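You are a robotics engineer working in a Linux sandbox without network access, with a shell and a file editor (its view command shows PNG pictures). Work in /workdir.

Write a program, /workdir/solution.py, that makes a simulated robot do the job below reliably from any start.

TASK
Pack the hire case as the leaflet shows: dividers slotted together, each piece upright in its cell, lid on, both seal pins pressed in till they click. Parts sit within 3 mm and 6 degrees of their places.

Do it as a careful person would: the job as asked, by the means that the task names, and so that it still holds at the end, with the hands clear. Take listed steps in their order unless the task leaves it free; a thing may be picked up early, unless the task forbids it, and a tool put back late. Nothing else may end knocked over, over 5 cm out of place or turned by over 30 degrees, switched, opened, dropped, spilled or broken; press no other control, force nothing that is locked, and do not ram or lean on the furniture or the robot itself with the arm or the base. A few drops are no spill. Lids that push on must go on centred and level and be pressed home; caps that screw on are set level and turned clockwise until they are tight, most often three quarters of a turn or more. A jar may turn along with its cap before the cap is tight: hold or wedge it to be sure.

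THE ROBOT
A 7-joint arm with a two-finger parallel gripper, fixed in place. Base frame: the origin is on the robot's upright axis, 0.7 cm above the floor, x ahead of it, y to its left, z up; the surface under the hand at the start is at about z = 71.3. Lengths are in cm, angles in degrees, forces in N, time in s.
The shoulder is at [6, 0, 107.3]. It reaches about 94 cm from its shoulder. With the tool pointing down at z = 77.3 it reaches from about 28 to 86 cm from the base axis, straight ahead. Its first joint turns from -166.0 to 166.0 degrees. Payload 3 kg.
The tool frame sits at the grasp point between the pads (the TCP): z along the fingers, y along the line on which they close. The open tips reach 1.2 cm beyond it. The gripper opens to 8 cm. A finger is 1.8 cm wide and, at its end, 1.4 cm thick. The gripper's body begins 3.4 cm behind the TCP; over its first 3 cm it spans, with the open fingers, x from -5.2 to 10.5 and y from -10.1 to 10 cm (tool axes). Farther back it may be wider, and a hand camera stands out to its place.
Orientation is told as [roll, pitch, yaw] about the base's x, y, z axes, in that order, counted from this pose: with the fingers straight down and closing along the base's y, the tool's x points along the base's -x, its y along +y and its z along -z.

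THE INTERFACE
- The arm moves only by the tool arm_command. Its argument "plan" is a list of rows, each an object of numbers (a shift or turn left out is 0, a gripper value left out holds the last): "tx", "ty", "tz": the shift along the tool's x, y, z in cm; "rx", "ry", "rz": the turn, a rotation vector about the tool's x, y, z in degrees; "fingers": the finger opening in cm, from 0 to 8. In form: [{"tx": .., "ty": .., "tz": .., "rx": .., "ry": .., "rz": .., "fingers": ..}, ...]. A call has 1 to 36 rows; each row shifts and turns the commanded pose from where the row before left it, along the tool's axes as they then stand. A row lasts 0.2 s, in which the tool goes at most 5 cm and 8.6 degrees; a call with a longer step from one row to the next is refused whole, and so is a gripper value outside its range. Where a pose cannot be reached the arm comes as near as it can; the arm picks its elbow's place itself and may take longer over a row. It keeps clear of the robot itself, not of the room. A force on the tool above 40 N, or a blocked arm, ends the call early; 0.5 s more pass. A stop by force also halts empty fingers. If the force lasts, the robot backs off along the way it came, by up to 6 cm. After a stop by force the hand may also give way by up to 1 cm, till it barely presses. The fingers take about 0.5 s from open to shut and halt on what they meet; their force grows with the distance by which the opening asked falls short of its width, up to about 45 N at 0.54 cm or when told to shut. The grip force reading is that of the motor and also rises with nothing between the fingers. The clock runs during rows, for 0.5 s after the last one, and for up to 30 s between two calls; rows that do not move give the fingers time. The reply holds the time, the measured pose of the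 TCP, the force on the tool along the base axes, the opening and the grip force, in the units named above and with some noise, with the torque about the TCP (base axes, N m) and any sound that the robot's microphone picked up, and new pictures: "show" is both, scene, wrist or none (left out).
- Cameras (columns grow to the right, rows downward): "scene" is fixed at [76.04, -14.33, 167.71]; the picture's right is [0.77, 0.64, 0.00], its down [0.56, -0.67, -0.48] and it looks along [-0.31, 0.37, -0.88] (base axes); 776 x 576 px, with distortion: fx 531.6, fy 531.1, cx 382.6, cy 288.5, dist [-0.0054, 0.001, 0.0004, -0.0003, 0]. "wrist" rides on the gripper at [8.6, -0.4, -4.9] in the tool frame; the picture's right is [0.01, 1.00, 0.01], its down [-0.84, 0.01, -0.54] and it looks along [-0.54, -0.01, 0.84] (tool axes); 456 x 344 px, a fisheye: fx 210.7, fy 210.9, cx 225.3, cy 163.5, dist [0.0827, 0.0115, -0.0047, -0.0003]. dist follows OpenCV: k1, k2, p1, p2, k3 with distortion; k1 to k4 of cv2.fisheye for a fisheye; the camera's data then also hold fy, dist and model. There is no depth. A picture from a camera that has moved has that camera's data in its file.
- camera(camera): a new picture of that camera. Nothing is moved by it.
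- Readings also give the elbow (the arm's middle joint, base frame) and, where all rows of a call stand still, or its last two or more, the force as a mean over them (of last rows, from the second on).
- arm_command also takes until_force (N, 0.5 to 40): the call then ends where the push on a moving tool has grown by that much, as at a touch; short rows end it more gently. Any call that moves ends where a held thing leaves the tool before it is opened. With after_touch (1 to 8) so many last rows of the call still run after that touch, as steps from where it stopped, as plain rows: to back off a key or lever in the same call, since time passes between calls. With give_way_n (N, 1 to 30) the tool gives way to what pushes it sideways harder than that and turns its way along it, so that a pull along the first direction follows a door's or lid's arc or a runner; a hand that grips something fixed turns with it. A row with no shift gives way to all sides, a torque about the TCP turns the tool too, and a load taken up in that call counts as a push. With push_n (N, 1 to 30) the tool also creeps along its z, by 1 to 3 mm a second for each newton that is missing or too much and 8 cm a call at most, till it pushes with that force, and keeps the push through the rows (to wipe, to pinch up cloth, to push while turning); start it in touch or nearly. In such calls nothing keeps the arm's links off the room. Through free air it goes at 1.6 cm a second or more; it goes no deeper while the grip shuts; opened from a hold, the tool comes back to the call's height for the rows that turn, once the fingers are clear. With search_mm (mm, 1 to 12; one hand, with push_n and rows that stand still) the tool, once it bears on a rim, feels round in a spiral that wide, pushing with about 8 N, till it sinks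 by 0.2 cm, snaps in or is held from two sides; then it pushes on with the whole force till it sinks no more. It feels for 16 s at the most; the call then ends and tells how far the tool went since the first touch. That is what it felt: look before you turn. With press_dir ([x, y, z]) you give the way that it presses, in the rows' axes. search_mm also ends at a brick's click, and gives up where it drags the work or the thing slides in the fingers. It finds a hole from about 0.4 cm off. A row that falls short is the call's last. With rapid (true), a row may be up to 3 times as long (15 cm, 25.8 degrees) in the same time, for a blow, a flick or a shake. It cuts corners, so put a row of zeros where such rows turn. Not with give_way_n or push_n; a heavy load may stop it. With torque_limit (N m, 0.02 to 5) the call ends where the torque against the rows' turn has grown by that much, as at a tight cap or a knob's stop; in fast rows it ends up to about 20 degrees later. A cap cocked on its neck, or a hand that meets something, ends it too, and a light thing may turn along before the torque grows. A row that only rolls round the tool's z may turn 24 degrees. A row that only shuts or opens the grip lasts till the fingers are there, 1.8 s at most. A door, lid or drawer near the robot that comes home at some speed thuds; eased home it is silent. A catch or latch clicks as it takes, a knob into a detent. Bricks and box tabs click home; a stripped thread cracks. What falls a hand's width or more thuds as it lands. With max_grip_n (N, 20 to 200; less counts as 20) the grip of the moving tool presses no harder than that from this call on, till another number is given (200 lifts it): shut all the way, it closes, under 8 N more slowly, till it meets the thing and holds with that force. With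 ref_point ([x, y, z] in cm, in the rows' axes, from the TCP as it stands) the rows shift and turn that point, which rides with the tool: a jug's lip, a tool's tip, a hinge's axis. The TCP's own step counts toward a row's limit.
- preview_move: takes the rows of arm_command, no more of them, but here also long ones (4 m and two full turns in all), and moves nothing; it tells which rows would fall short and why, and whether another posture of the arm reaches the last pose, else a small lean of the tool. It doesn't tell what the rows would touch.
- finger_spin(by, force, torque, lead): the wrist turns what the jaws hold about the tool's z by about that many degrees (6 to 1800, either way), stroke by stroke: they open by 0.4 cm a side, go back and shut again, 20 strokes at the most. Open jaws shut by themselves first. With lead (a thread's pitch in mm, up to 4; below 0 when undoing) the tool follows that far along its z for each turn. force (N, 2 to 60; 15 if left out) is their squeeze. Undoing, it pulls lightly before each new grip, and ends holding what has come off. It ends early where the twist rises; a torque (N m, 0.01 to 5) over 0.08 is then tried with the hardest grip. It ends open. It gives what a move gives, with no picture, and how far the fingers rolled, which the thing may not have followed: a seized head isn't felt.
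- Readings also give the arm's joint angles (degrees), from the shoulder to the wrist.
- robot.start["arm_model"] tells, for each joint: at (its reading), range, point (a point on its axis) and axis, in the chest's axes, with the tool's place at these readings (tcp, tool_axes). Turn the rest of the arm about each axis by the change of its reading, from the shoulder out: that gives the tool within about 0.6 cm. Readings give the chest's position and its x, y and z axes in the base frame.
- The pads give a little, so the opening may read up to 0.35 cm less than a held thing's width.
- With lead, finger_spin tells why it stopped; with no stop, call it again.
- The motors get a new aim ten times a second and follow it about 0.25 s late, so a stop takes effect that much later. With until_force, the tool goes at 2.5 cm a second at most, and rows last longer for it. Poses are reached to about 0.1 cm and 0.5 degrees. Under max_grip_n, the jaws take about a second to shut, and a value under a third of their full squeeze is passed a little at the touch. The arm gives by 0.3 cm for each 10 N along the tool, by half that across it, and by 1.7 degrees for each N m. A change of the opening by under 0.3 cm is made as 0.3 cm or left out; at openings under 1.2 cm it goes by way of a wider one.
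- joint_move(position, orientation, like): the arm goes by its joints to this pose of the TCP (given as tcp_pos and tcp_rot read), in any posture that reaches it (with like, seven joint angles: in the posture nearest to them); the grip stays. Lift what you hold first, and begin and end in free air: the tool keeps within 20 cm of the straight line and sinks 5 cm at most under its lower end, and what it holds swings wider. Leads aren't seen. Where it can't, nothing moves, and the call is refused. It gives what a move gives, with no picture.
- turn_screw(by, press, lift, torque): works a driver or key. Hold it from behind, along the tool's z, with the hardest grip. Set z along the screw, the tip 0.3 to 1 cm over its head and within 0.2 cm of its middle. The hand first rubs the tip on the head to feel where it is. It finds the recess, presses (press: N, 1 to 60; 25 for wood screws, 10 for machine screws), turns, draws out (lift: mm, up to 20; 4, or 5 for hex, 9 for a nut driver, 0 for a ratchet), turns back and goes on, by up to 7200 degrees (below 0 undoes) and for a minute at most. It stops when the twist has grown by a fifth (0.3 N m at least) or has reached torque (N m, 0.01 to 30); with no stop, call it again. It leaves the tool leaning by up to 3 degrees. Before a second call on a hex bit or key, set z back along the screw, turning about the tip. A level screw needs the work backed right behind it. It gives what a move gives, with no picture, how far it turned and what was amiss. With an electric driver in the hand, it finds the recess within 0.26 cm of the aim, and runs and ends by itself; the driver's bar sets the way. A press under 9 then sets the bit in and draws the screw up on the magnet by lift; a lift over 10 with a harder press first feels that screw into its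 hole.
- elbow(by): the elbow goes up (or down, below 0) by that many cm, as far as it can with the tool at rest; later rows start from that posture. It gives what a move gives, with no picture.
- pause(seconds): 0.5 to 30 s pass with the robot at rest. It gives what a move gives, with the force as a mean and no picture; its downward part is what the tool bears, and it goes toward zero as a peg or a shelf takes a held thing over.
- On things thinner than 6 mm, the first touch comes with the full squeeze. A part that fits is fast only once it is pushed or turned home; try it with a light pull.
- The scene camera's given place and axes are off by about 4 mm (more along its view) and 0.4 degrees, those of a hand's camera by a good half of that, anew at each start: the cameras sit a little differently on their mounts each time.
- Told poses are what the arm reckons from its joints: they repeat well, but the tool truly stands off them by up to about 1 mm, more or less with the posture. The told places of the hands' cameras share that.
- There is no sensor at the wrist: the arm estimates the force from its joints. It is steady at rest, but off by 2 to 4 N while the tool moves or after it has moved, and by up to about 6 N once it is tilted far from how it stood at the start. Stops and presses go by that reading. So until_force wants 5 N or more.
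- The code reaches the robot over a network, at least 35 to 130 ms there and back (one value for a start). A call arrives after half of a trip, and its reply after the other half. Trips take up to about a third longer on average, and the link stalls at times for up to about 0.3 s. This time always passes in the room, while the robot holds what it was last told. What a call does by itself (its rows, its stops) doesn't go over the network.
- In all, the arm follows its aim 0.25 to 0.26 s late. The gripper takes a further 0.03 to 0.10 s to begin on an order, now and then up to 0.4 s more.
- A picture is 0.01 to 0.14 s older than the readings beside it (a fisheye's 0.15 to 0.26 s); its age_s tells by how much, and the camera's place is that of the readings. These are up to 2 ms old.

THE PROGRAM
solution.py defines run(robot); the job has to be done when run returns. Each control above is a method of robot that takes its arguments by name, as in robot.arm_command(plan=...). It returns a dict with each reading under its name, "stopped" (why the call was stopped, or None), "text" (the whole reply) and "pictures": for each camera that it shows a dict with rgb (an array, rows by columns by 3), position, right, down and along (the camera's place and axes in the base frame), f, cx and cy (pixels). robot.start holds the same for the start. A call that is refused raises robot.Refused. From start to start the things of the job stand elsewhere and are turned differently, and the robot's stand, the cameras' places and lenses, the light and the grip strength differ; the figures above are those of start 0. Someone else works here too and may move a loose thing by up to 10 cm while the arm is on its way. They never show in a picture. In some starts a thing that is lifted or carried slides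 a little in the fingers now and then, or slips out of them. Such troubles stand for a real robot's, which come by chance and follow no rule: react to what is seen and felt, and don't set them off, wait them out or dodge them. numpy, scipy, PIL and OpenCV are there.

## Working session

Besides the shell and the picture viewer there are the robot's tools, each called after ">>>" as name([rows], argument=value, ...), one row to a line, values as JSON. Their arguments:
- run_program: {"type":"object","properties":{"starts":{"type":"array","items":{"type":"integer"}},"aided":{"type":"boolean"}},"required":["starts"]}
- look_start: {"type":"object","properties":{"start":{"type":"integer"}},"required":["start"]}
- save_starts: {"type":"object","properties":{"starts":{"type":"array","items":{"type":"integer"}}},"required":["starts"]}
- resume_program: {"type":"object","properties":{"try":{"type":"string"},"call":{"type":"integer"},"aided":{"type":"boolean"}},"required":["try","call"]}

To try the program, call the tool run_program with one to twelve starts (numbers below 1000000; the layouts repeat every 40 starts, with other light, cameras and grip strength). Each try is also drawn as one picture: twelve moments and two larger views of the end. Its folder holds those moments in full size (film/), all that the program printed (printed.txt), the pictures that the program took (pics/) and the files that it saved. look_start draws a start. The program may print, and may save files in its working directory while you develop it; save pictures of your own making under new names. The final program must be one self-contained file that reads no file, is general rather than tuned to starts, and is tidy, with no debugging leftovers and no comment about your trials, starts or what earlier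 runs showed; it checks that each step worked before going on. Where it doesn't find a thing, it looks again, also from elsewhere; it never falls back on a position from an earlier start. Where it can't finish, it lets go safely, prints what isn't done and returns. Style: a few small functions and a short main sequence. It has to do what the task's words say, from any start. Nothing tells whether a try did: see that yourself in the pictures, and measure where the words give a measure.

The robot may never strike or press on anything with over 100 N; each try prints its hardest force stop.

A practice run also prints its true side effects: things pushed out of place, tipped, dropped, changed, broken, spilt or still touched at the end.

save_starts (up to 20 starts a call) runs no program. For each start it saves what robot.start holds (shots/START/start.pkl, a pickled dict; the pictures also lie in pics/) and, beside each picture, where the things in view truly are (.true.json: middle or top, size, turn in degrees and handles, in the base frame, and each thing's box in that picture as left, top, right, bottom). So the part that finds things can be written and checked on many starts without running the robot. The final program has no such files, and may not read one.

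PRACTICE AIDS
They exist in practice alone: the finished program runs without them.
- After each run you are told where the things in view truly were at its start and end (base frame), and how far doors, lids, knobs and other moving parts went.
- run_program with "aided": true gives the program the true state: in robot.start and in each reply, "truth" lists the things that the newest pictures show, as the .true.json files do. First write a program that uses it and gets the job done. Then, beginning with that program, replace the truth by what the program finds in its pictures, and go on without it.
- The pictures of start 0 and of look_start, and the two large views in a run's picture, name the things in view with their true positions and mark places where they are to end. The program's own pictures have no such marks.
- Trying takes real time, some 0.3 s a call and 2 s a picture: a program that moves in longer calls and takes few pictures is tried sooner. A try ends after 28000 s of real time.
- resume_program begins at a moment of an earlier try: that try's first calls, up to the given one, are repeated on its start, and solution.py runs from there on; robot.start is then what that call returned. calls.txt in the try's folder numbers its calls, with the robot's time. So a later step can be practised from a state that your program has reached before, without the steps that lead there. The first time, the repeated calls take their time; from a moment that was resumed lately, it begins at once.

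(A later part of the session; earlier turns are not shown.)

View /tmp/a.png

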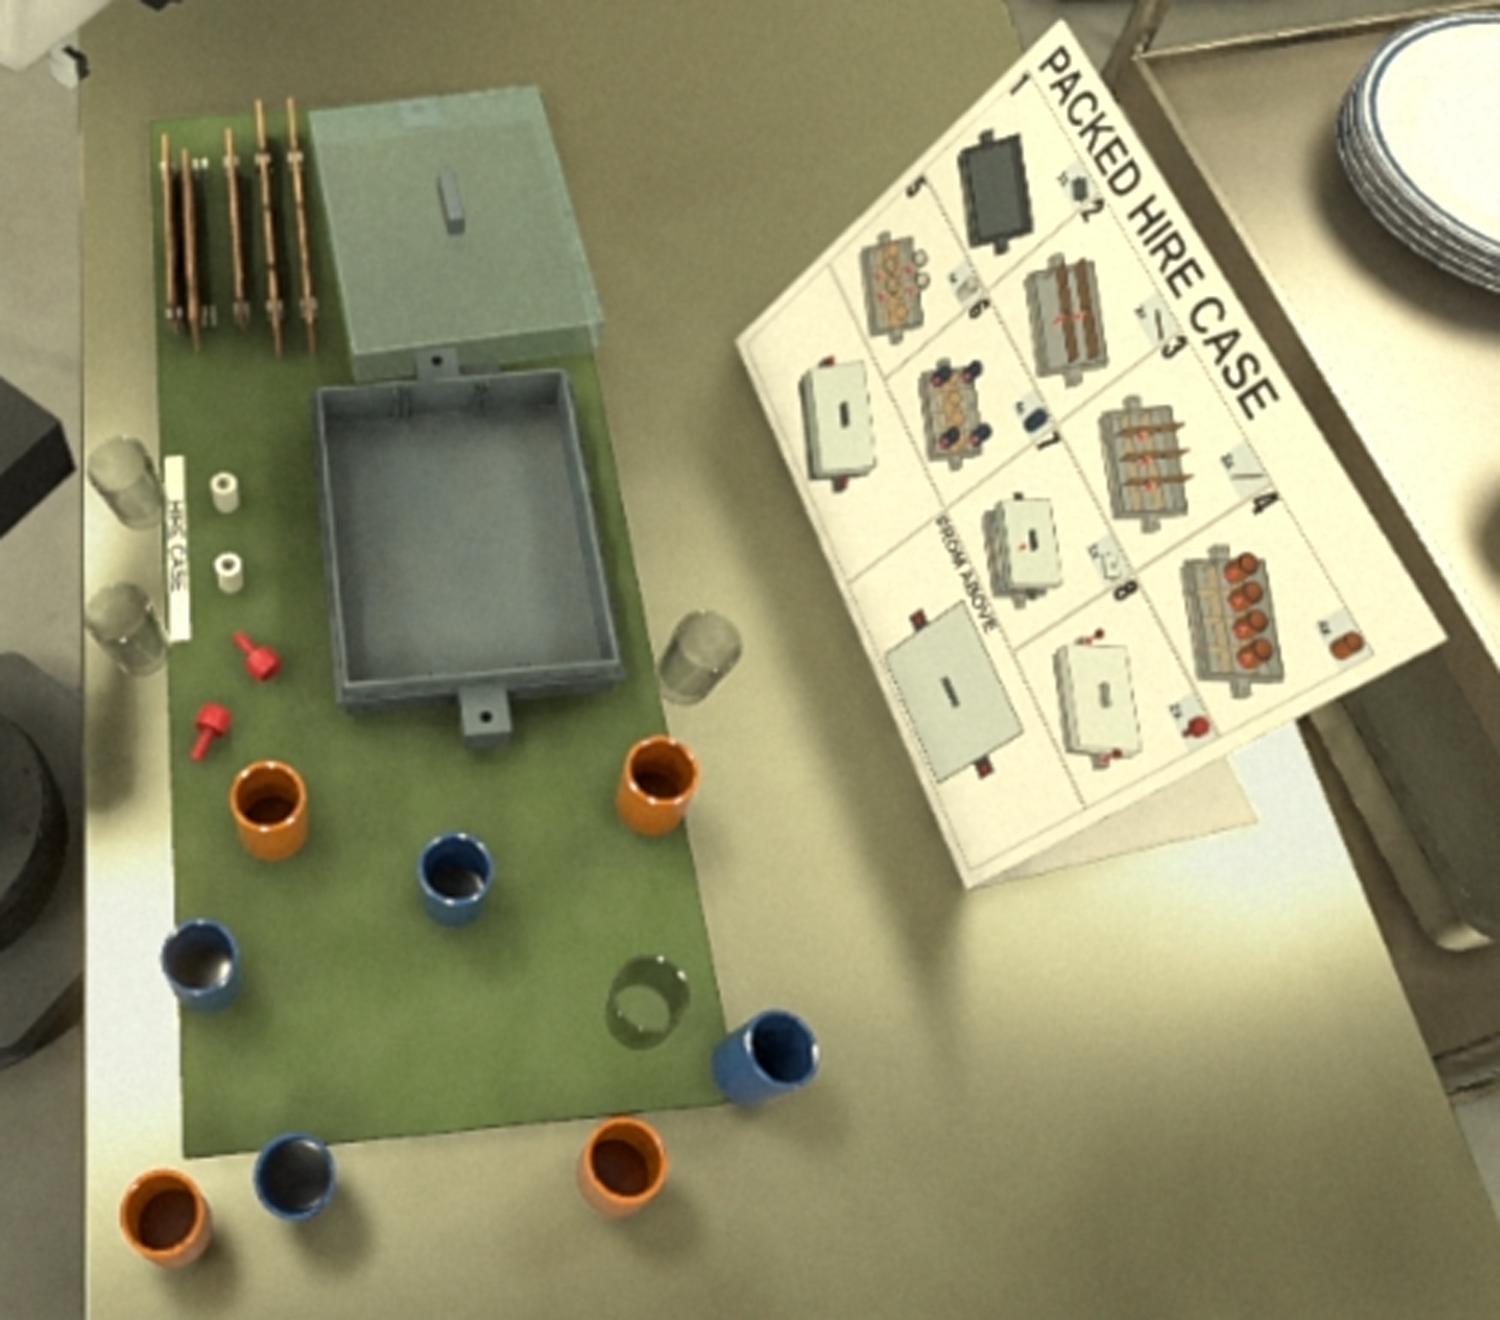

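>>> save_starts(starts=[20,21,22,23,24,25,26,27,28,29,30,31,32,33,34,35,36,37,38,39])

```text
shots/20: start.pkl, pics/000_scene.true.json, pics/000_wrist.true.json
shots/21: start.pkl, pics/000_scene.true.json, pics/000_wrist.true.json
shots/22: start.pkl, pics/000_scene.true.json, pics/000_wrist.true.json
shots/23: start.pkl, pics/000_scene.true.json, pics/000_wrist.true.json
shots/24: start.pkl, pics/000_scene.true.json, pics/000_wrist.true.json
shots/25: start.pkl, pics/000_scene.true.json, pics/000_wrist.true.json
shots/26: start.pkl, pics/000_scene.true.json, pics/000_wrist.true.json
shots/27: start.pkl, pics/000_scene.true.json, pics/000_wrist.true.json
shots/28: start.pkl, pics/000_scene.true.json, pics/000_wrist.true.json
shots/29: start.pkl, pics/000_scene.true.json, pics/000_wrist.true.json
shots/30: start.pkl, pics/000_scene.true.json, pics/000_wrist.true.json
shots/31: start.pkl, pics/000_scene.true.json, pics/000_wrist.true.json
shots/32: start.pkl, pics/000_scene.true.json, pics/000_wrist.true.json
shots/33: start.pkl, pics/000_scene.true.json, pics/000_wrist.true.json
shots/34: start.pkl, pics/000_scene.true.json, pics/000_wrist.true.json
shots/35: start.pkl, pics/000_scene.true.json, pics/000_wrist.true.json
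shots/36: start.pkl, pics/000_scene.true.json, pics/000_wrist.true.json
shots/37: start.pkl, pics/000_scene.true.json, pics/000_wrist.true.json
shots/38: start.pkl, pics/000_scene.true.json, pics/000_wrist.true.json
shots/39: start.pkl, pics/000_scene.true.json, pics/000_wrist.true.json
```

```bash
cd /workdir; python3 -c "
import cv2,numpy as np
for k in range(5):
    ims=[cv2.imread(f'shots/{i}/pics/000_scene.png') for i in range(4*k,4*k+4)]
    print([i.shape for i in ims])
    ims=[cv2.resize(i,(970,720),interpolation=cv2.INTER_CUBIC) for i in ims]
    cv2.imwrite(f'/tmp/m{k}.png',np.vstack([np.hstack(ims[:2]),np.hstack(ims[2:])]))
"
```

```text
[(576, 776, 3), (576, 776, 3), (576, 776, 3), (576, 776, 3)]
[(576, 776, 3), (576, 776, 3), (576, 776, 3), (576, 776, 3)]
[(576, 776, 3), (576, 776, 3), (576, 776, 3), (576, 776, 3)]
[(576, 776, 3), (576, 776, 3), (576, 776, 3), (576, 776, 3)]
[(576, 776, 3), (576, 776, 3), (576, 776, 3), (576, 776, 3)]
```

View /tmp/m0.png

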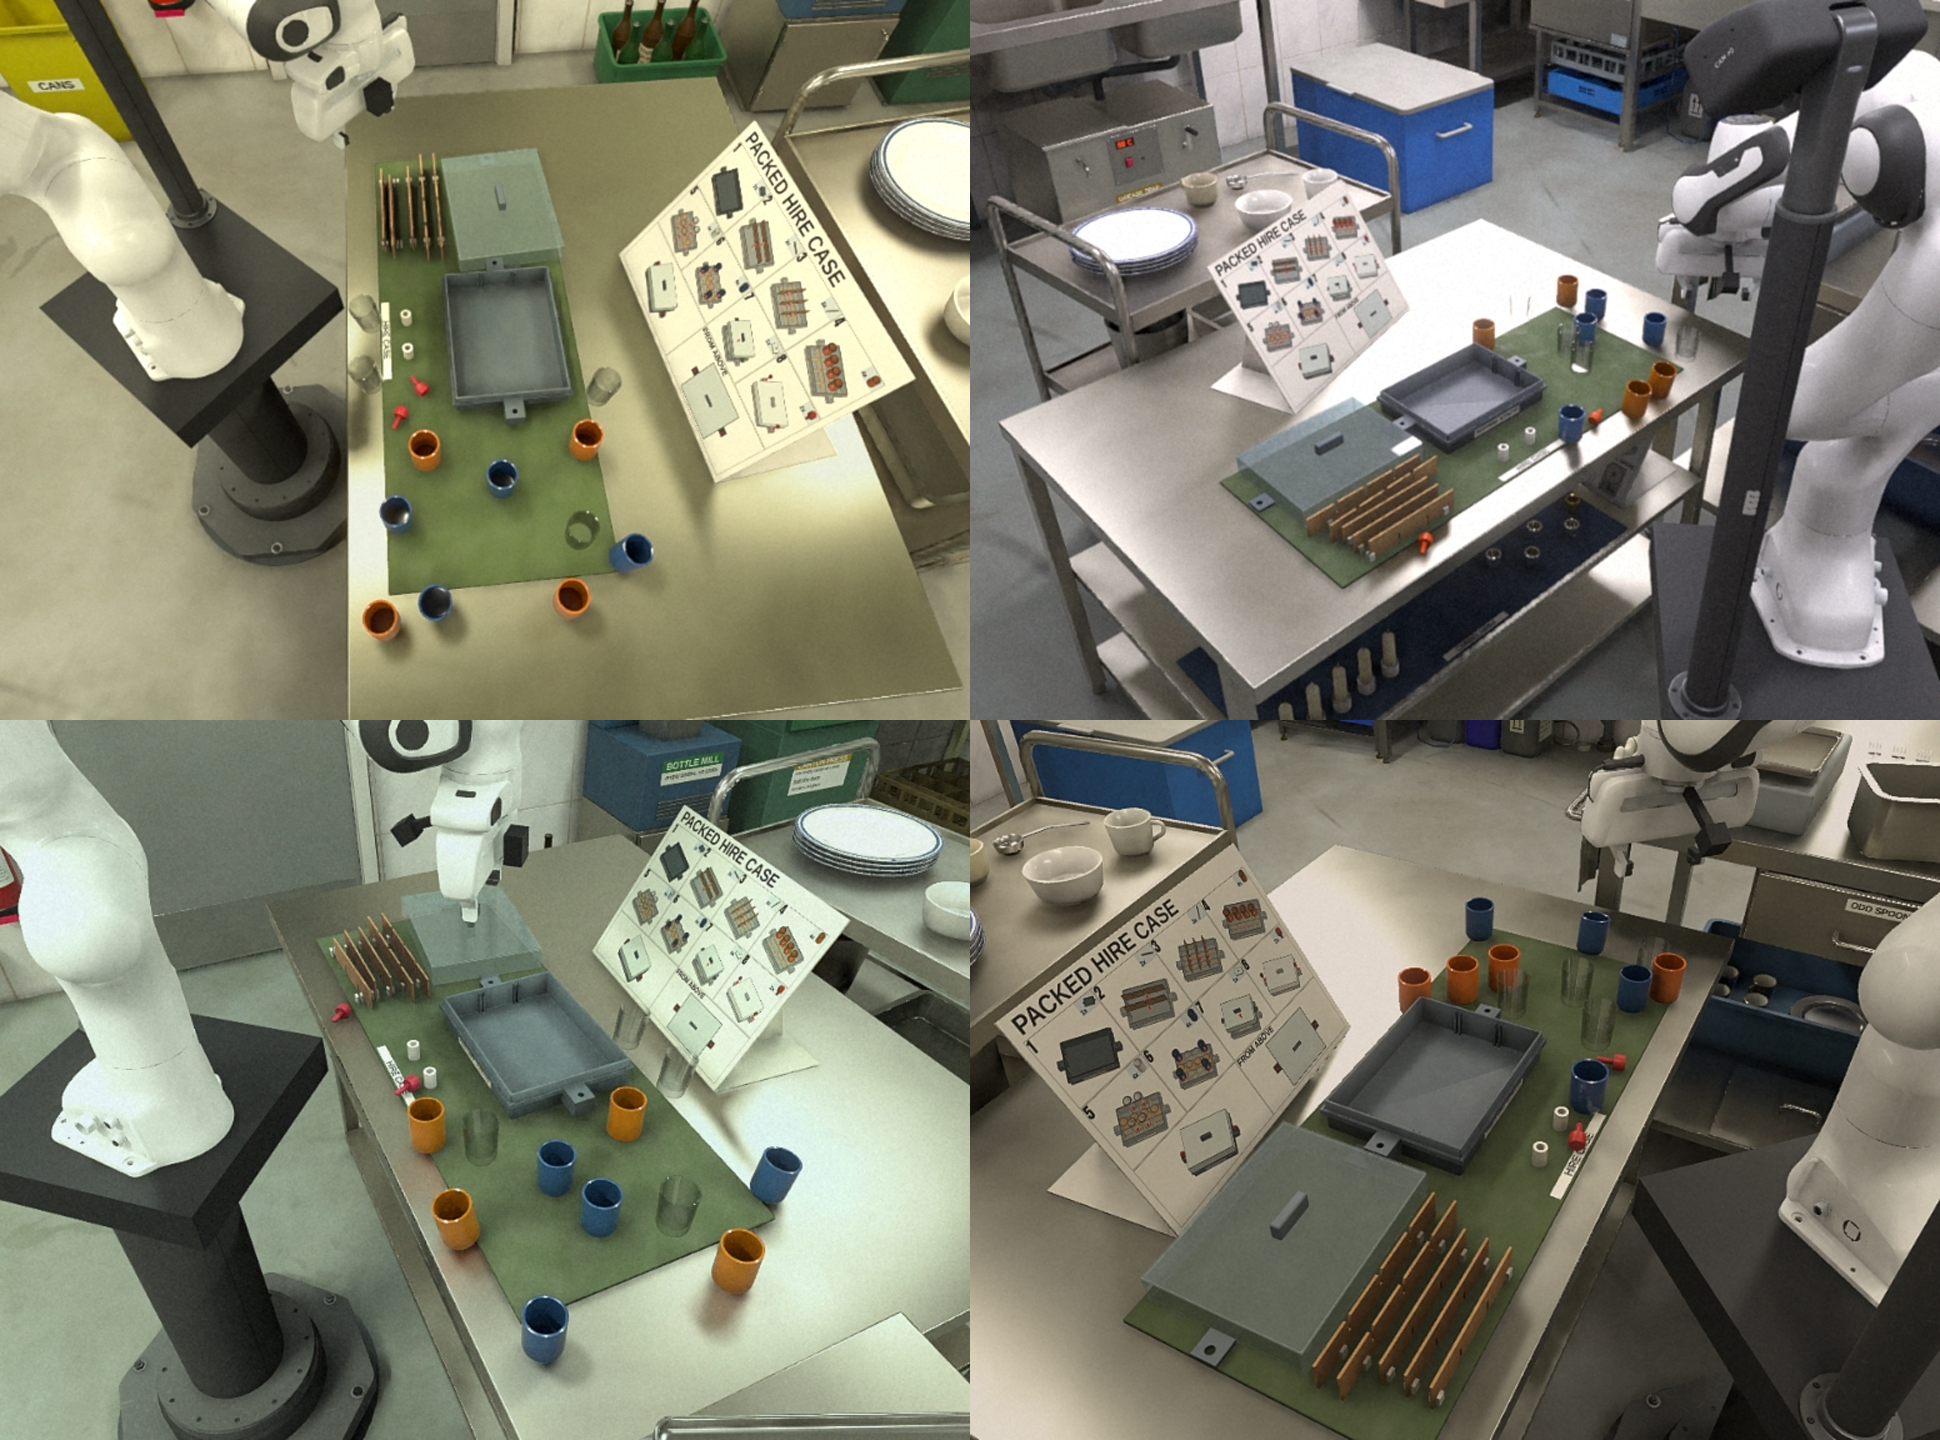

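View /tmp/m1.png

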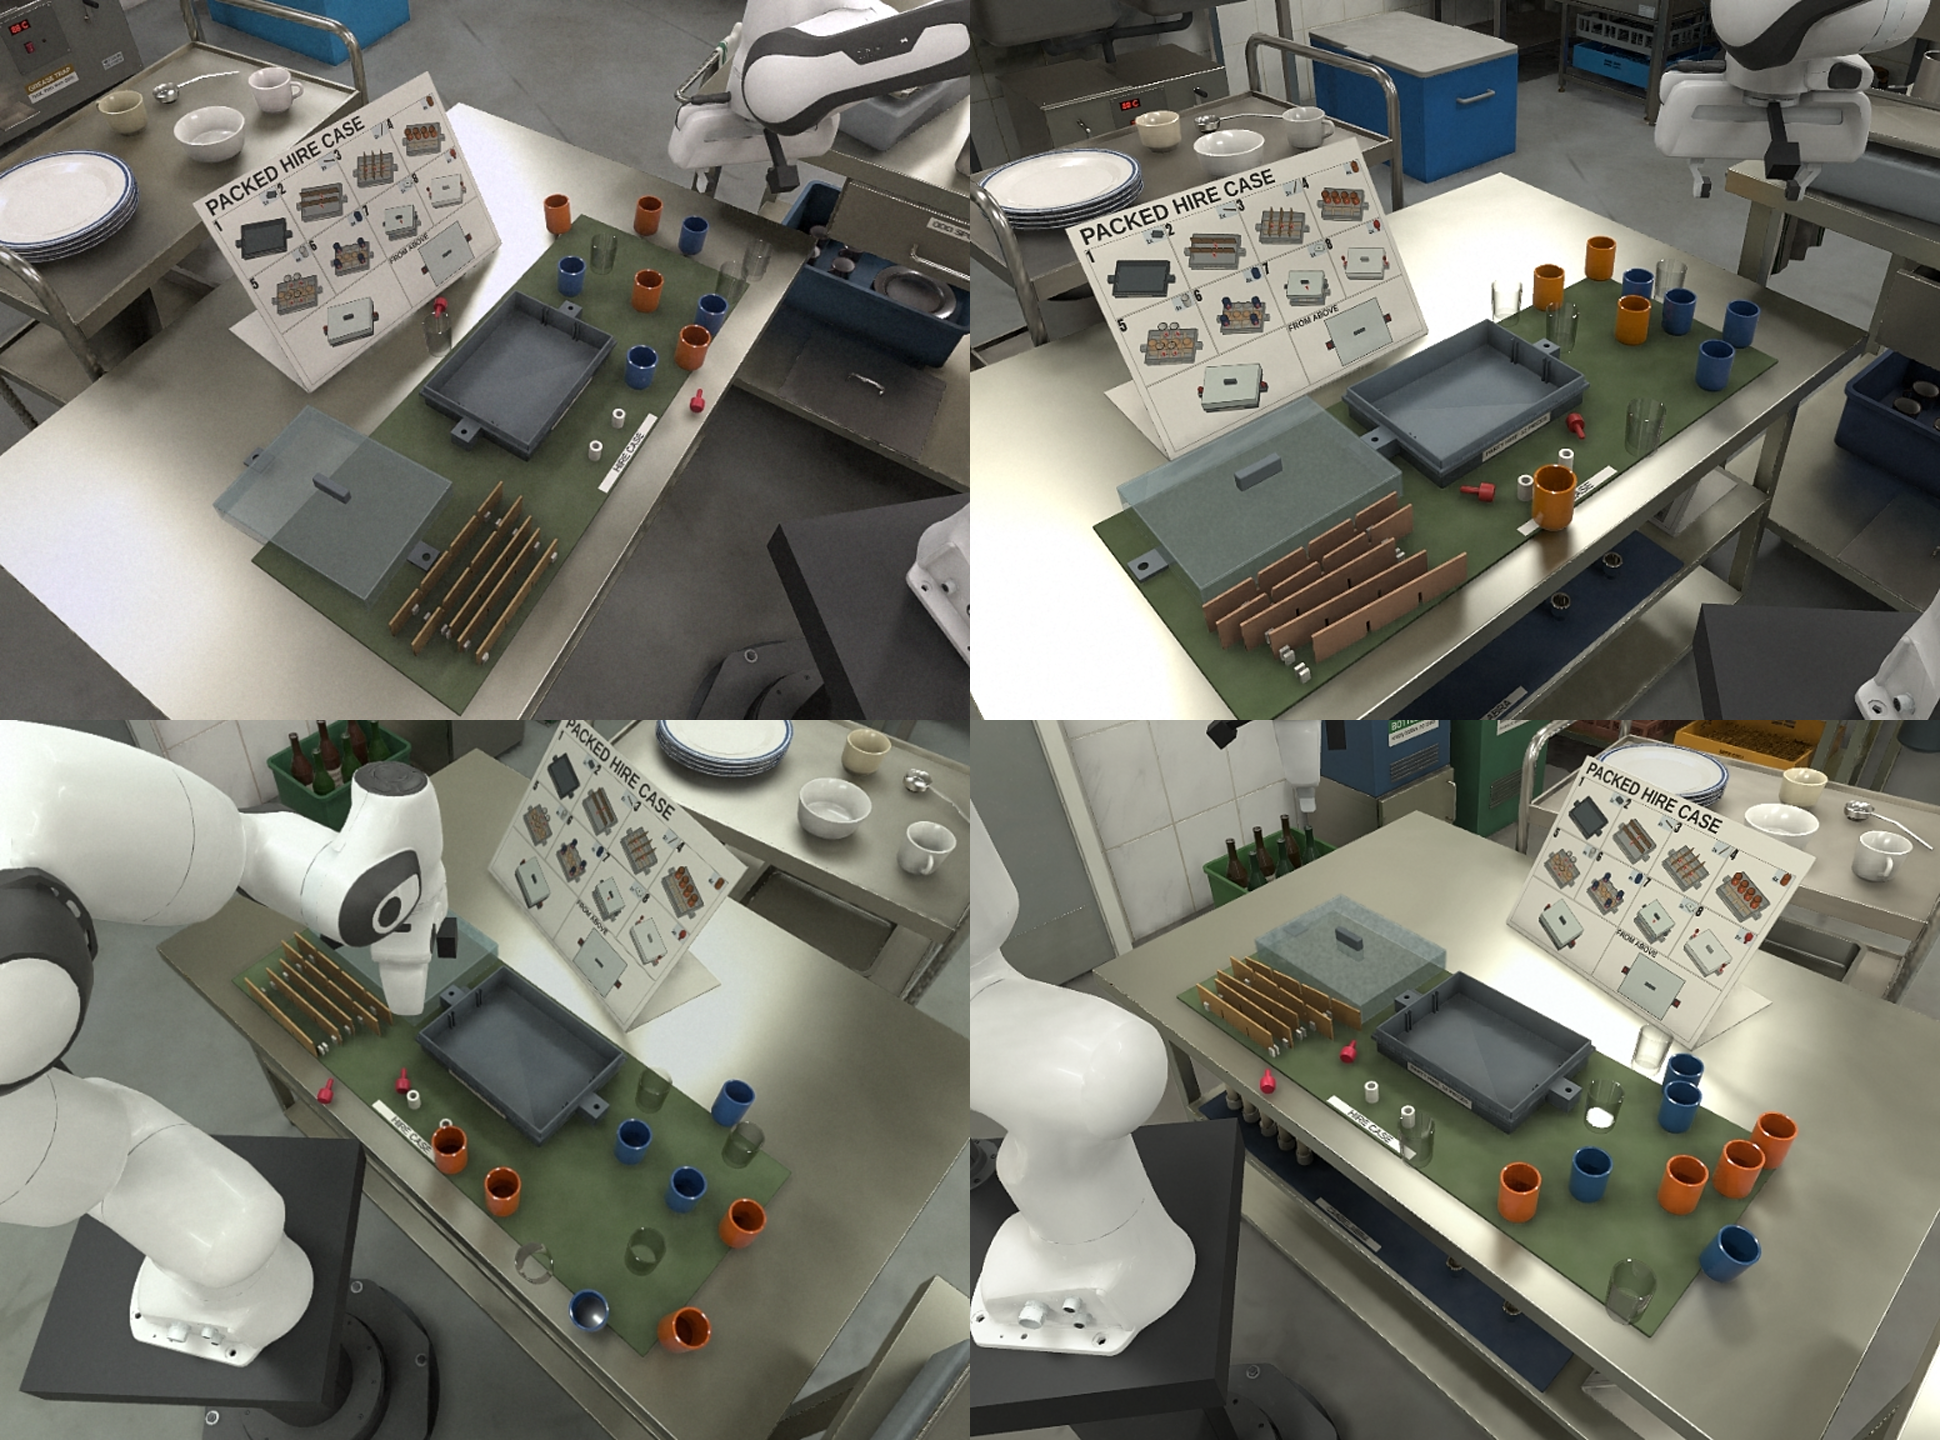

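```bash
cd /workdir; cat > /tmp/leaf.py <<'E'
import cv2,numpy as np
ref=cv2.imread('shots/5/pics/000_scene.png')
# corners in start 5 (from montage coordinates)
src=np.float32([[1065-970,226],[1362-970,139],[1428-970,334],[1172-970,458]])*0.8
W,H=1000,780
dst=np.float32([[0,0],[W,0],[W,H],[0,H]])
M=cv2.getPerspectiveTransform(src,dst)
R=cv2.warpPerspective(ref,M,(W,H),flags=cv2.INTER_CUBIC)
sift=cv2.AffineFeature_create(cv2.SIFT_create())
Rs=cv2.resize(R,None,fx=.4,fy=.4,interpolation=cv2.INTER_AREA)
k0,d0=sift.detectAndCompute(Rs,None)
s2=cv2.SIFT_create()
outs=[]
for i in range(40):
    im=cv2.imread(f'shots/{i}/pics/000_scene.png')
    k,d=s2.detectAndCompute(im,None)
    m=cv2.BFMatcher().match(d,d0)
    m=sorted(m,key=lambda x:x.distance)[:200]
    Hh,inl=cv2.findHomography(np.float32([k[x.queryIdx].pt for x in m]),np.float32([k0[x.trainIdx].pt for x in m])*2.5,cv2.RANSAC,8)
    o=cv2.warpPerspective(im,Hh,(W,H),flags=cv2.INTER_CUBIC)
    try:
        w=np.eye(3,dtype=np.float32)
        cc,w=cv2.findTransformECC(cv2.cvtColor(R,6),cv2.cvtColor(o,6),w,cv2.MOTION_HOMOGRAPHY,(3,30,1e-5),None,5)
        o=cv2.warpPerspective(im,np.linalg.inv(w)@Hh,(W,H),flags=cv2.INTER_CUBIC)
    except Exception as e: cc=0
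    print(i,inl.sum(),round(cc,2))
    outs.append(o)
np.save('/tmp/leafs.npy',np.array(outs))
E
python3 /tmp/leaf.py | tr '\n' ';'; python3 -c "
import cv2,numpy as np
L=np.load('/tmp/leafs.npy')
t=[np.hstack([l[90:340,740:990],l[330:580,10:500]]) for l in L]
t=[cv2.resize(x,(480,162),interpolation=cv2.INTER_AREA) for x in t]
cv2.imwrite('/tmp/a.png',np.vstack([np.hstack(t[4*i:4*i+4]) for i in range(10)]))
m=np.mean([l/np.median(l,axis=(0,1))*220 for l in L],0)
m=m+1.5*(m-cv2.GaussianBlur(m,(0,0),4))
cv2.imwrite('/tmp/b.png',cv2.resize(m,None,fx=1.6,fy=1.6).clip(0,255))
"
```

```text
0 96 0.95;1 33 0.89;2 38 0.89;3 131 0.96;4 97 0.94;5 164 1.0;6 52 0.89;7 111 0.95;8 71 0.92;9 63 0.94;10 89 0.91;11 84 0.92;12 113 0.94;13 134 0.93;14 114 0.95;15 66 0.95;16 119 0.65;17 70 0.95;18 78 0.94;19 98 0.94;20 111 0.94;21 105 0.89;22 92 0.95;23 98 0.93;24 41 0.92;25 82 0.93;26 101 0.94;27 115 0.95;28 72 0.84;29 109 0.96;30 92 0.95;31 37 0.93;32 82 0.92;33 99 0.96;34 49 0.9;35 78 0.94;36 100 0.96;37 104 0.95;38 78 0.94;39 82 0.94;[ WARN:0@2.091] global loadsave.cpp:1063 imwrite_ Unsupported depth image for selected encoder is fallbacked to CV_8U.
```

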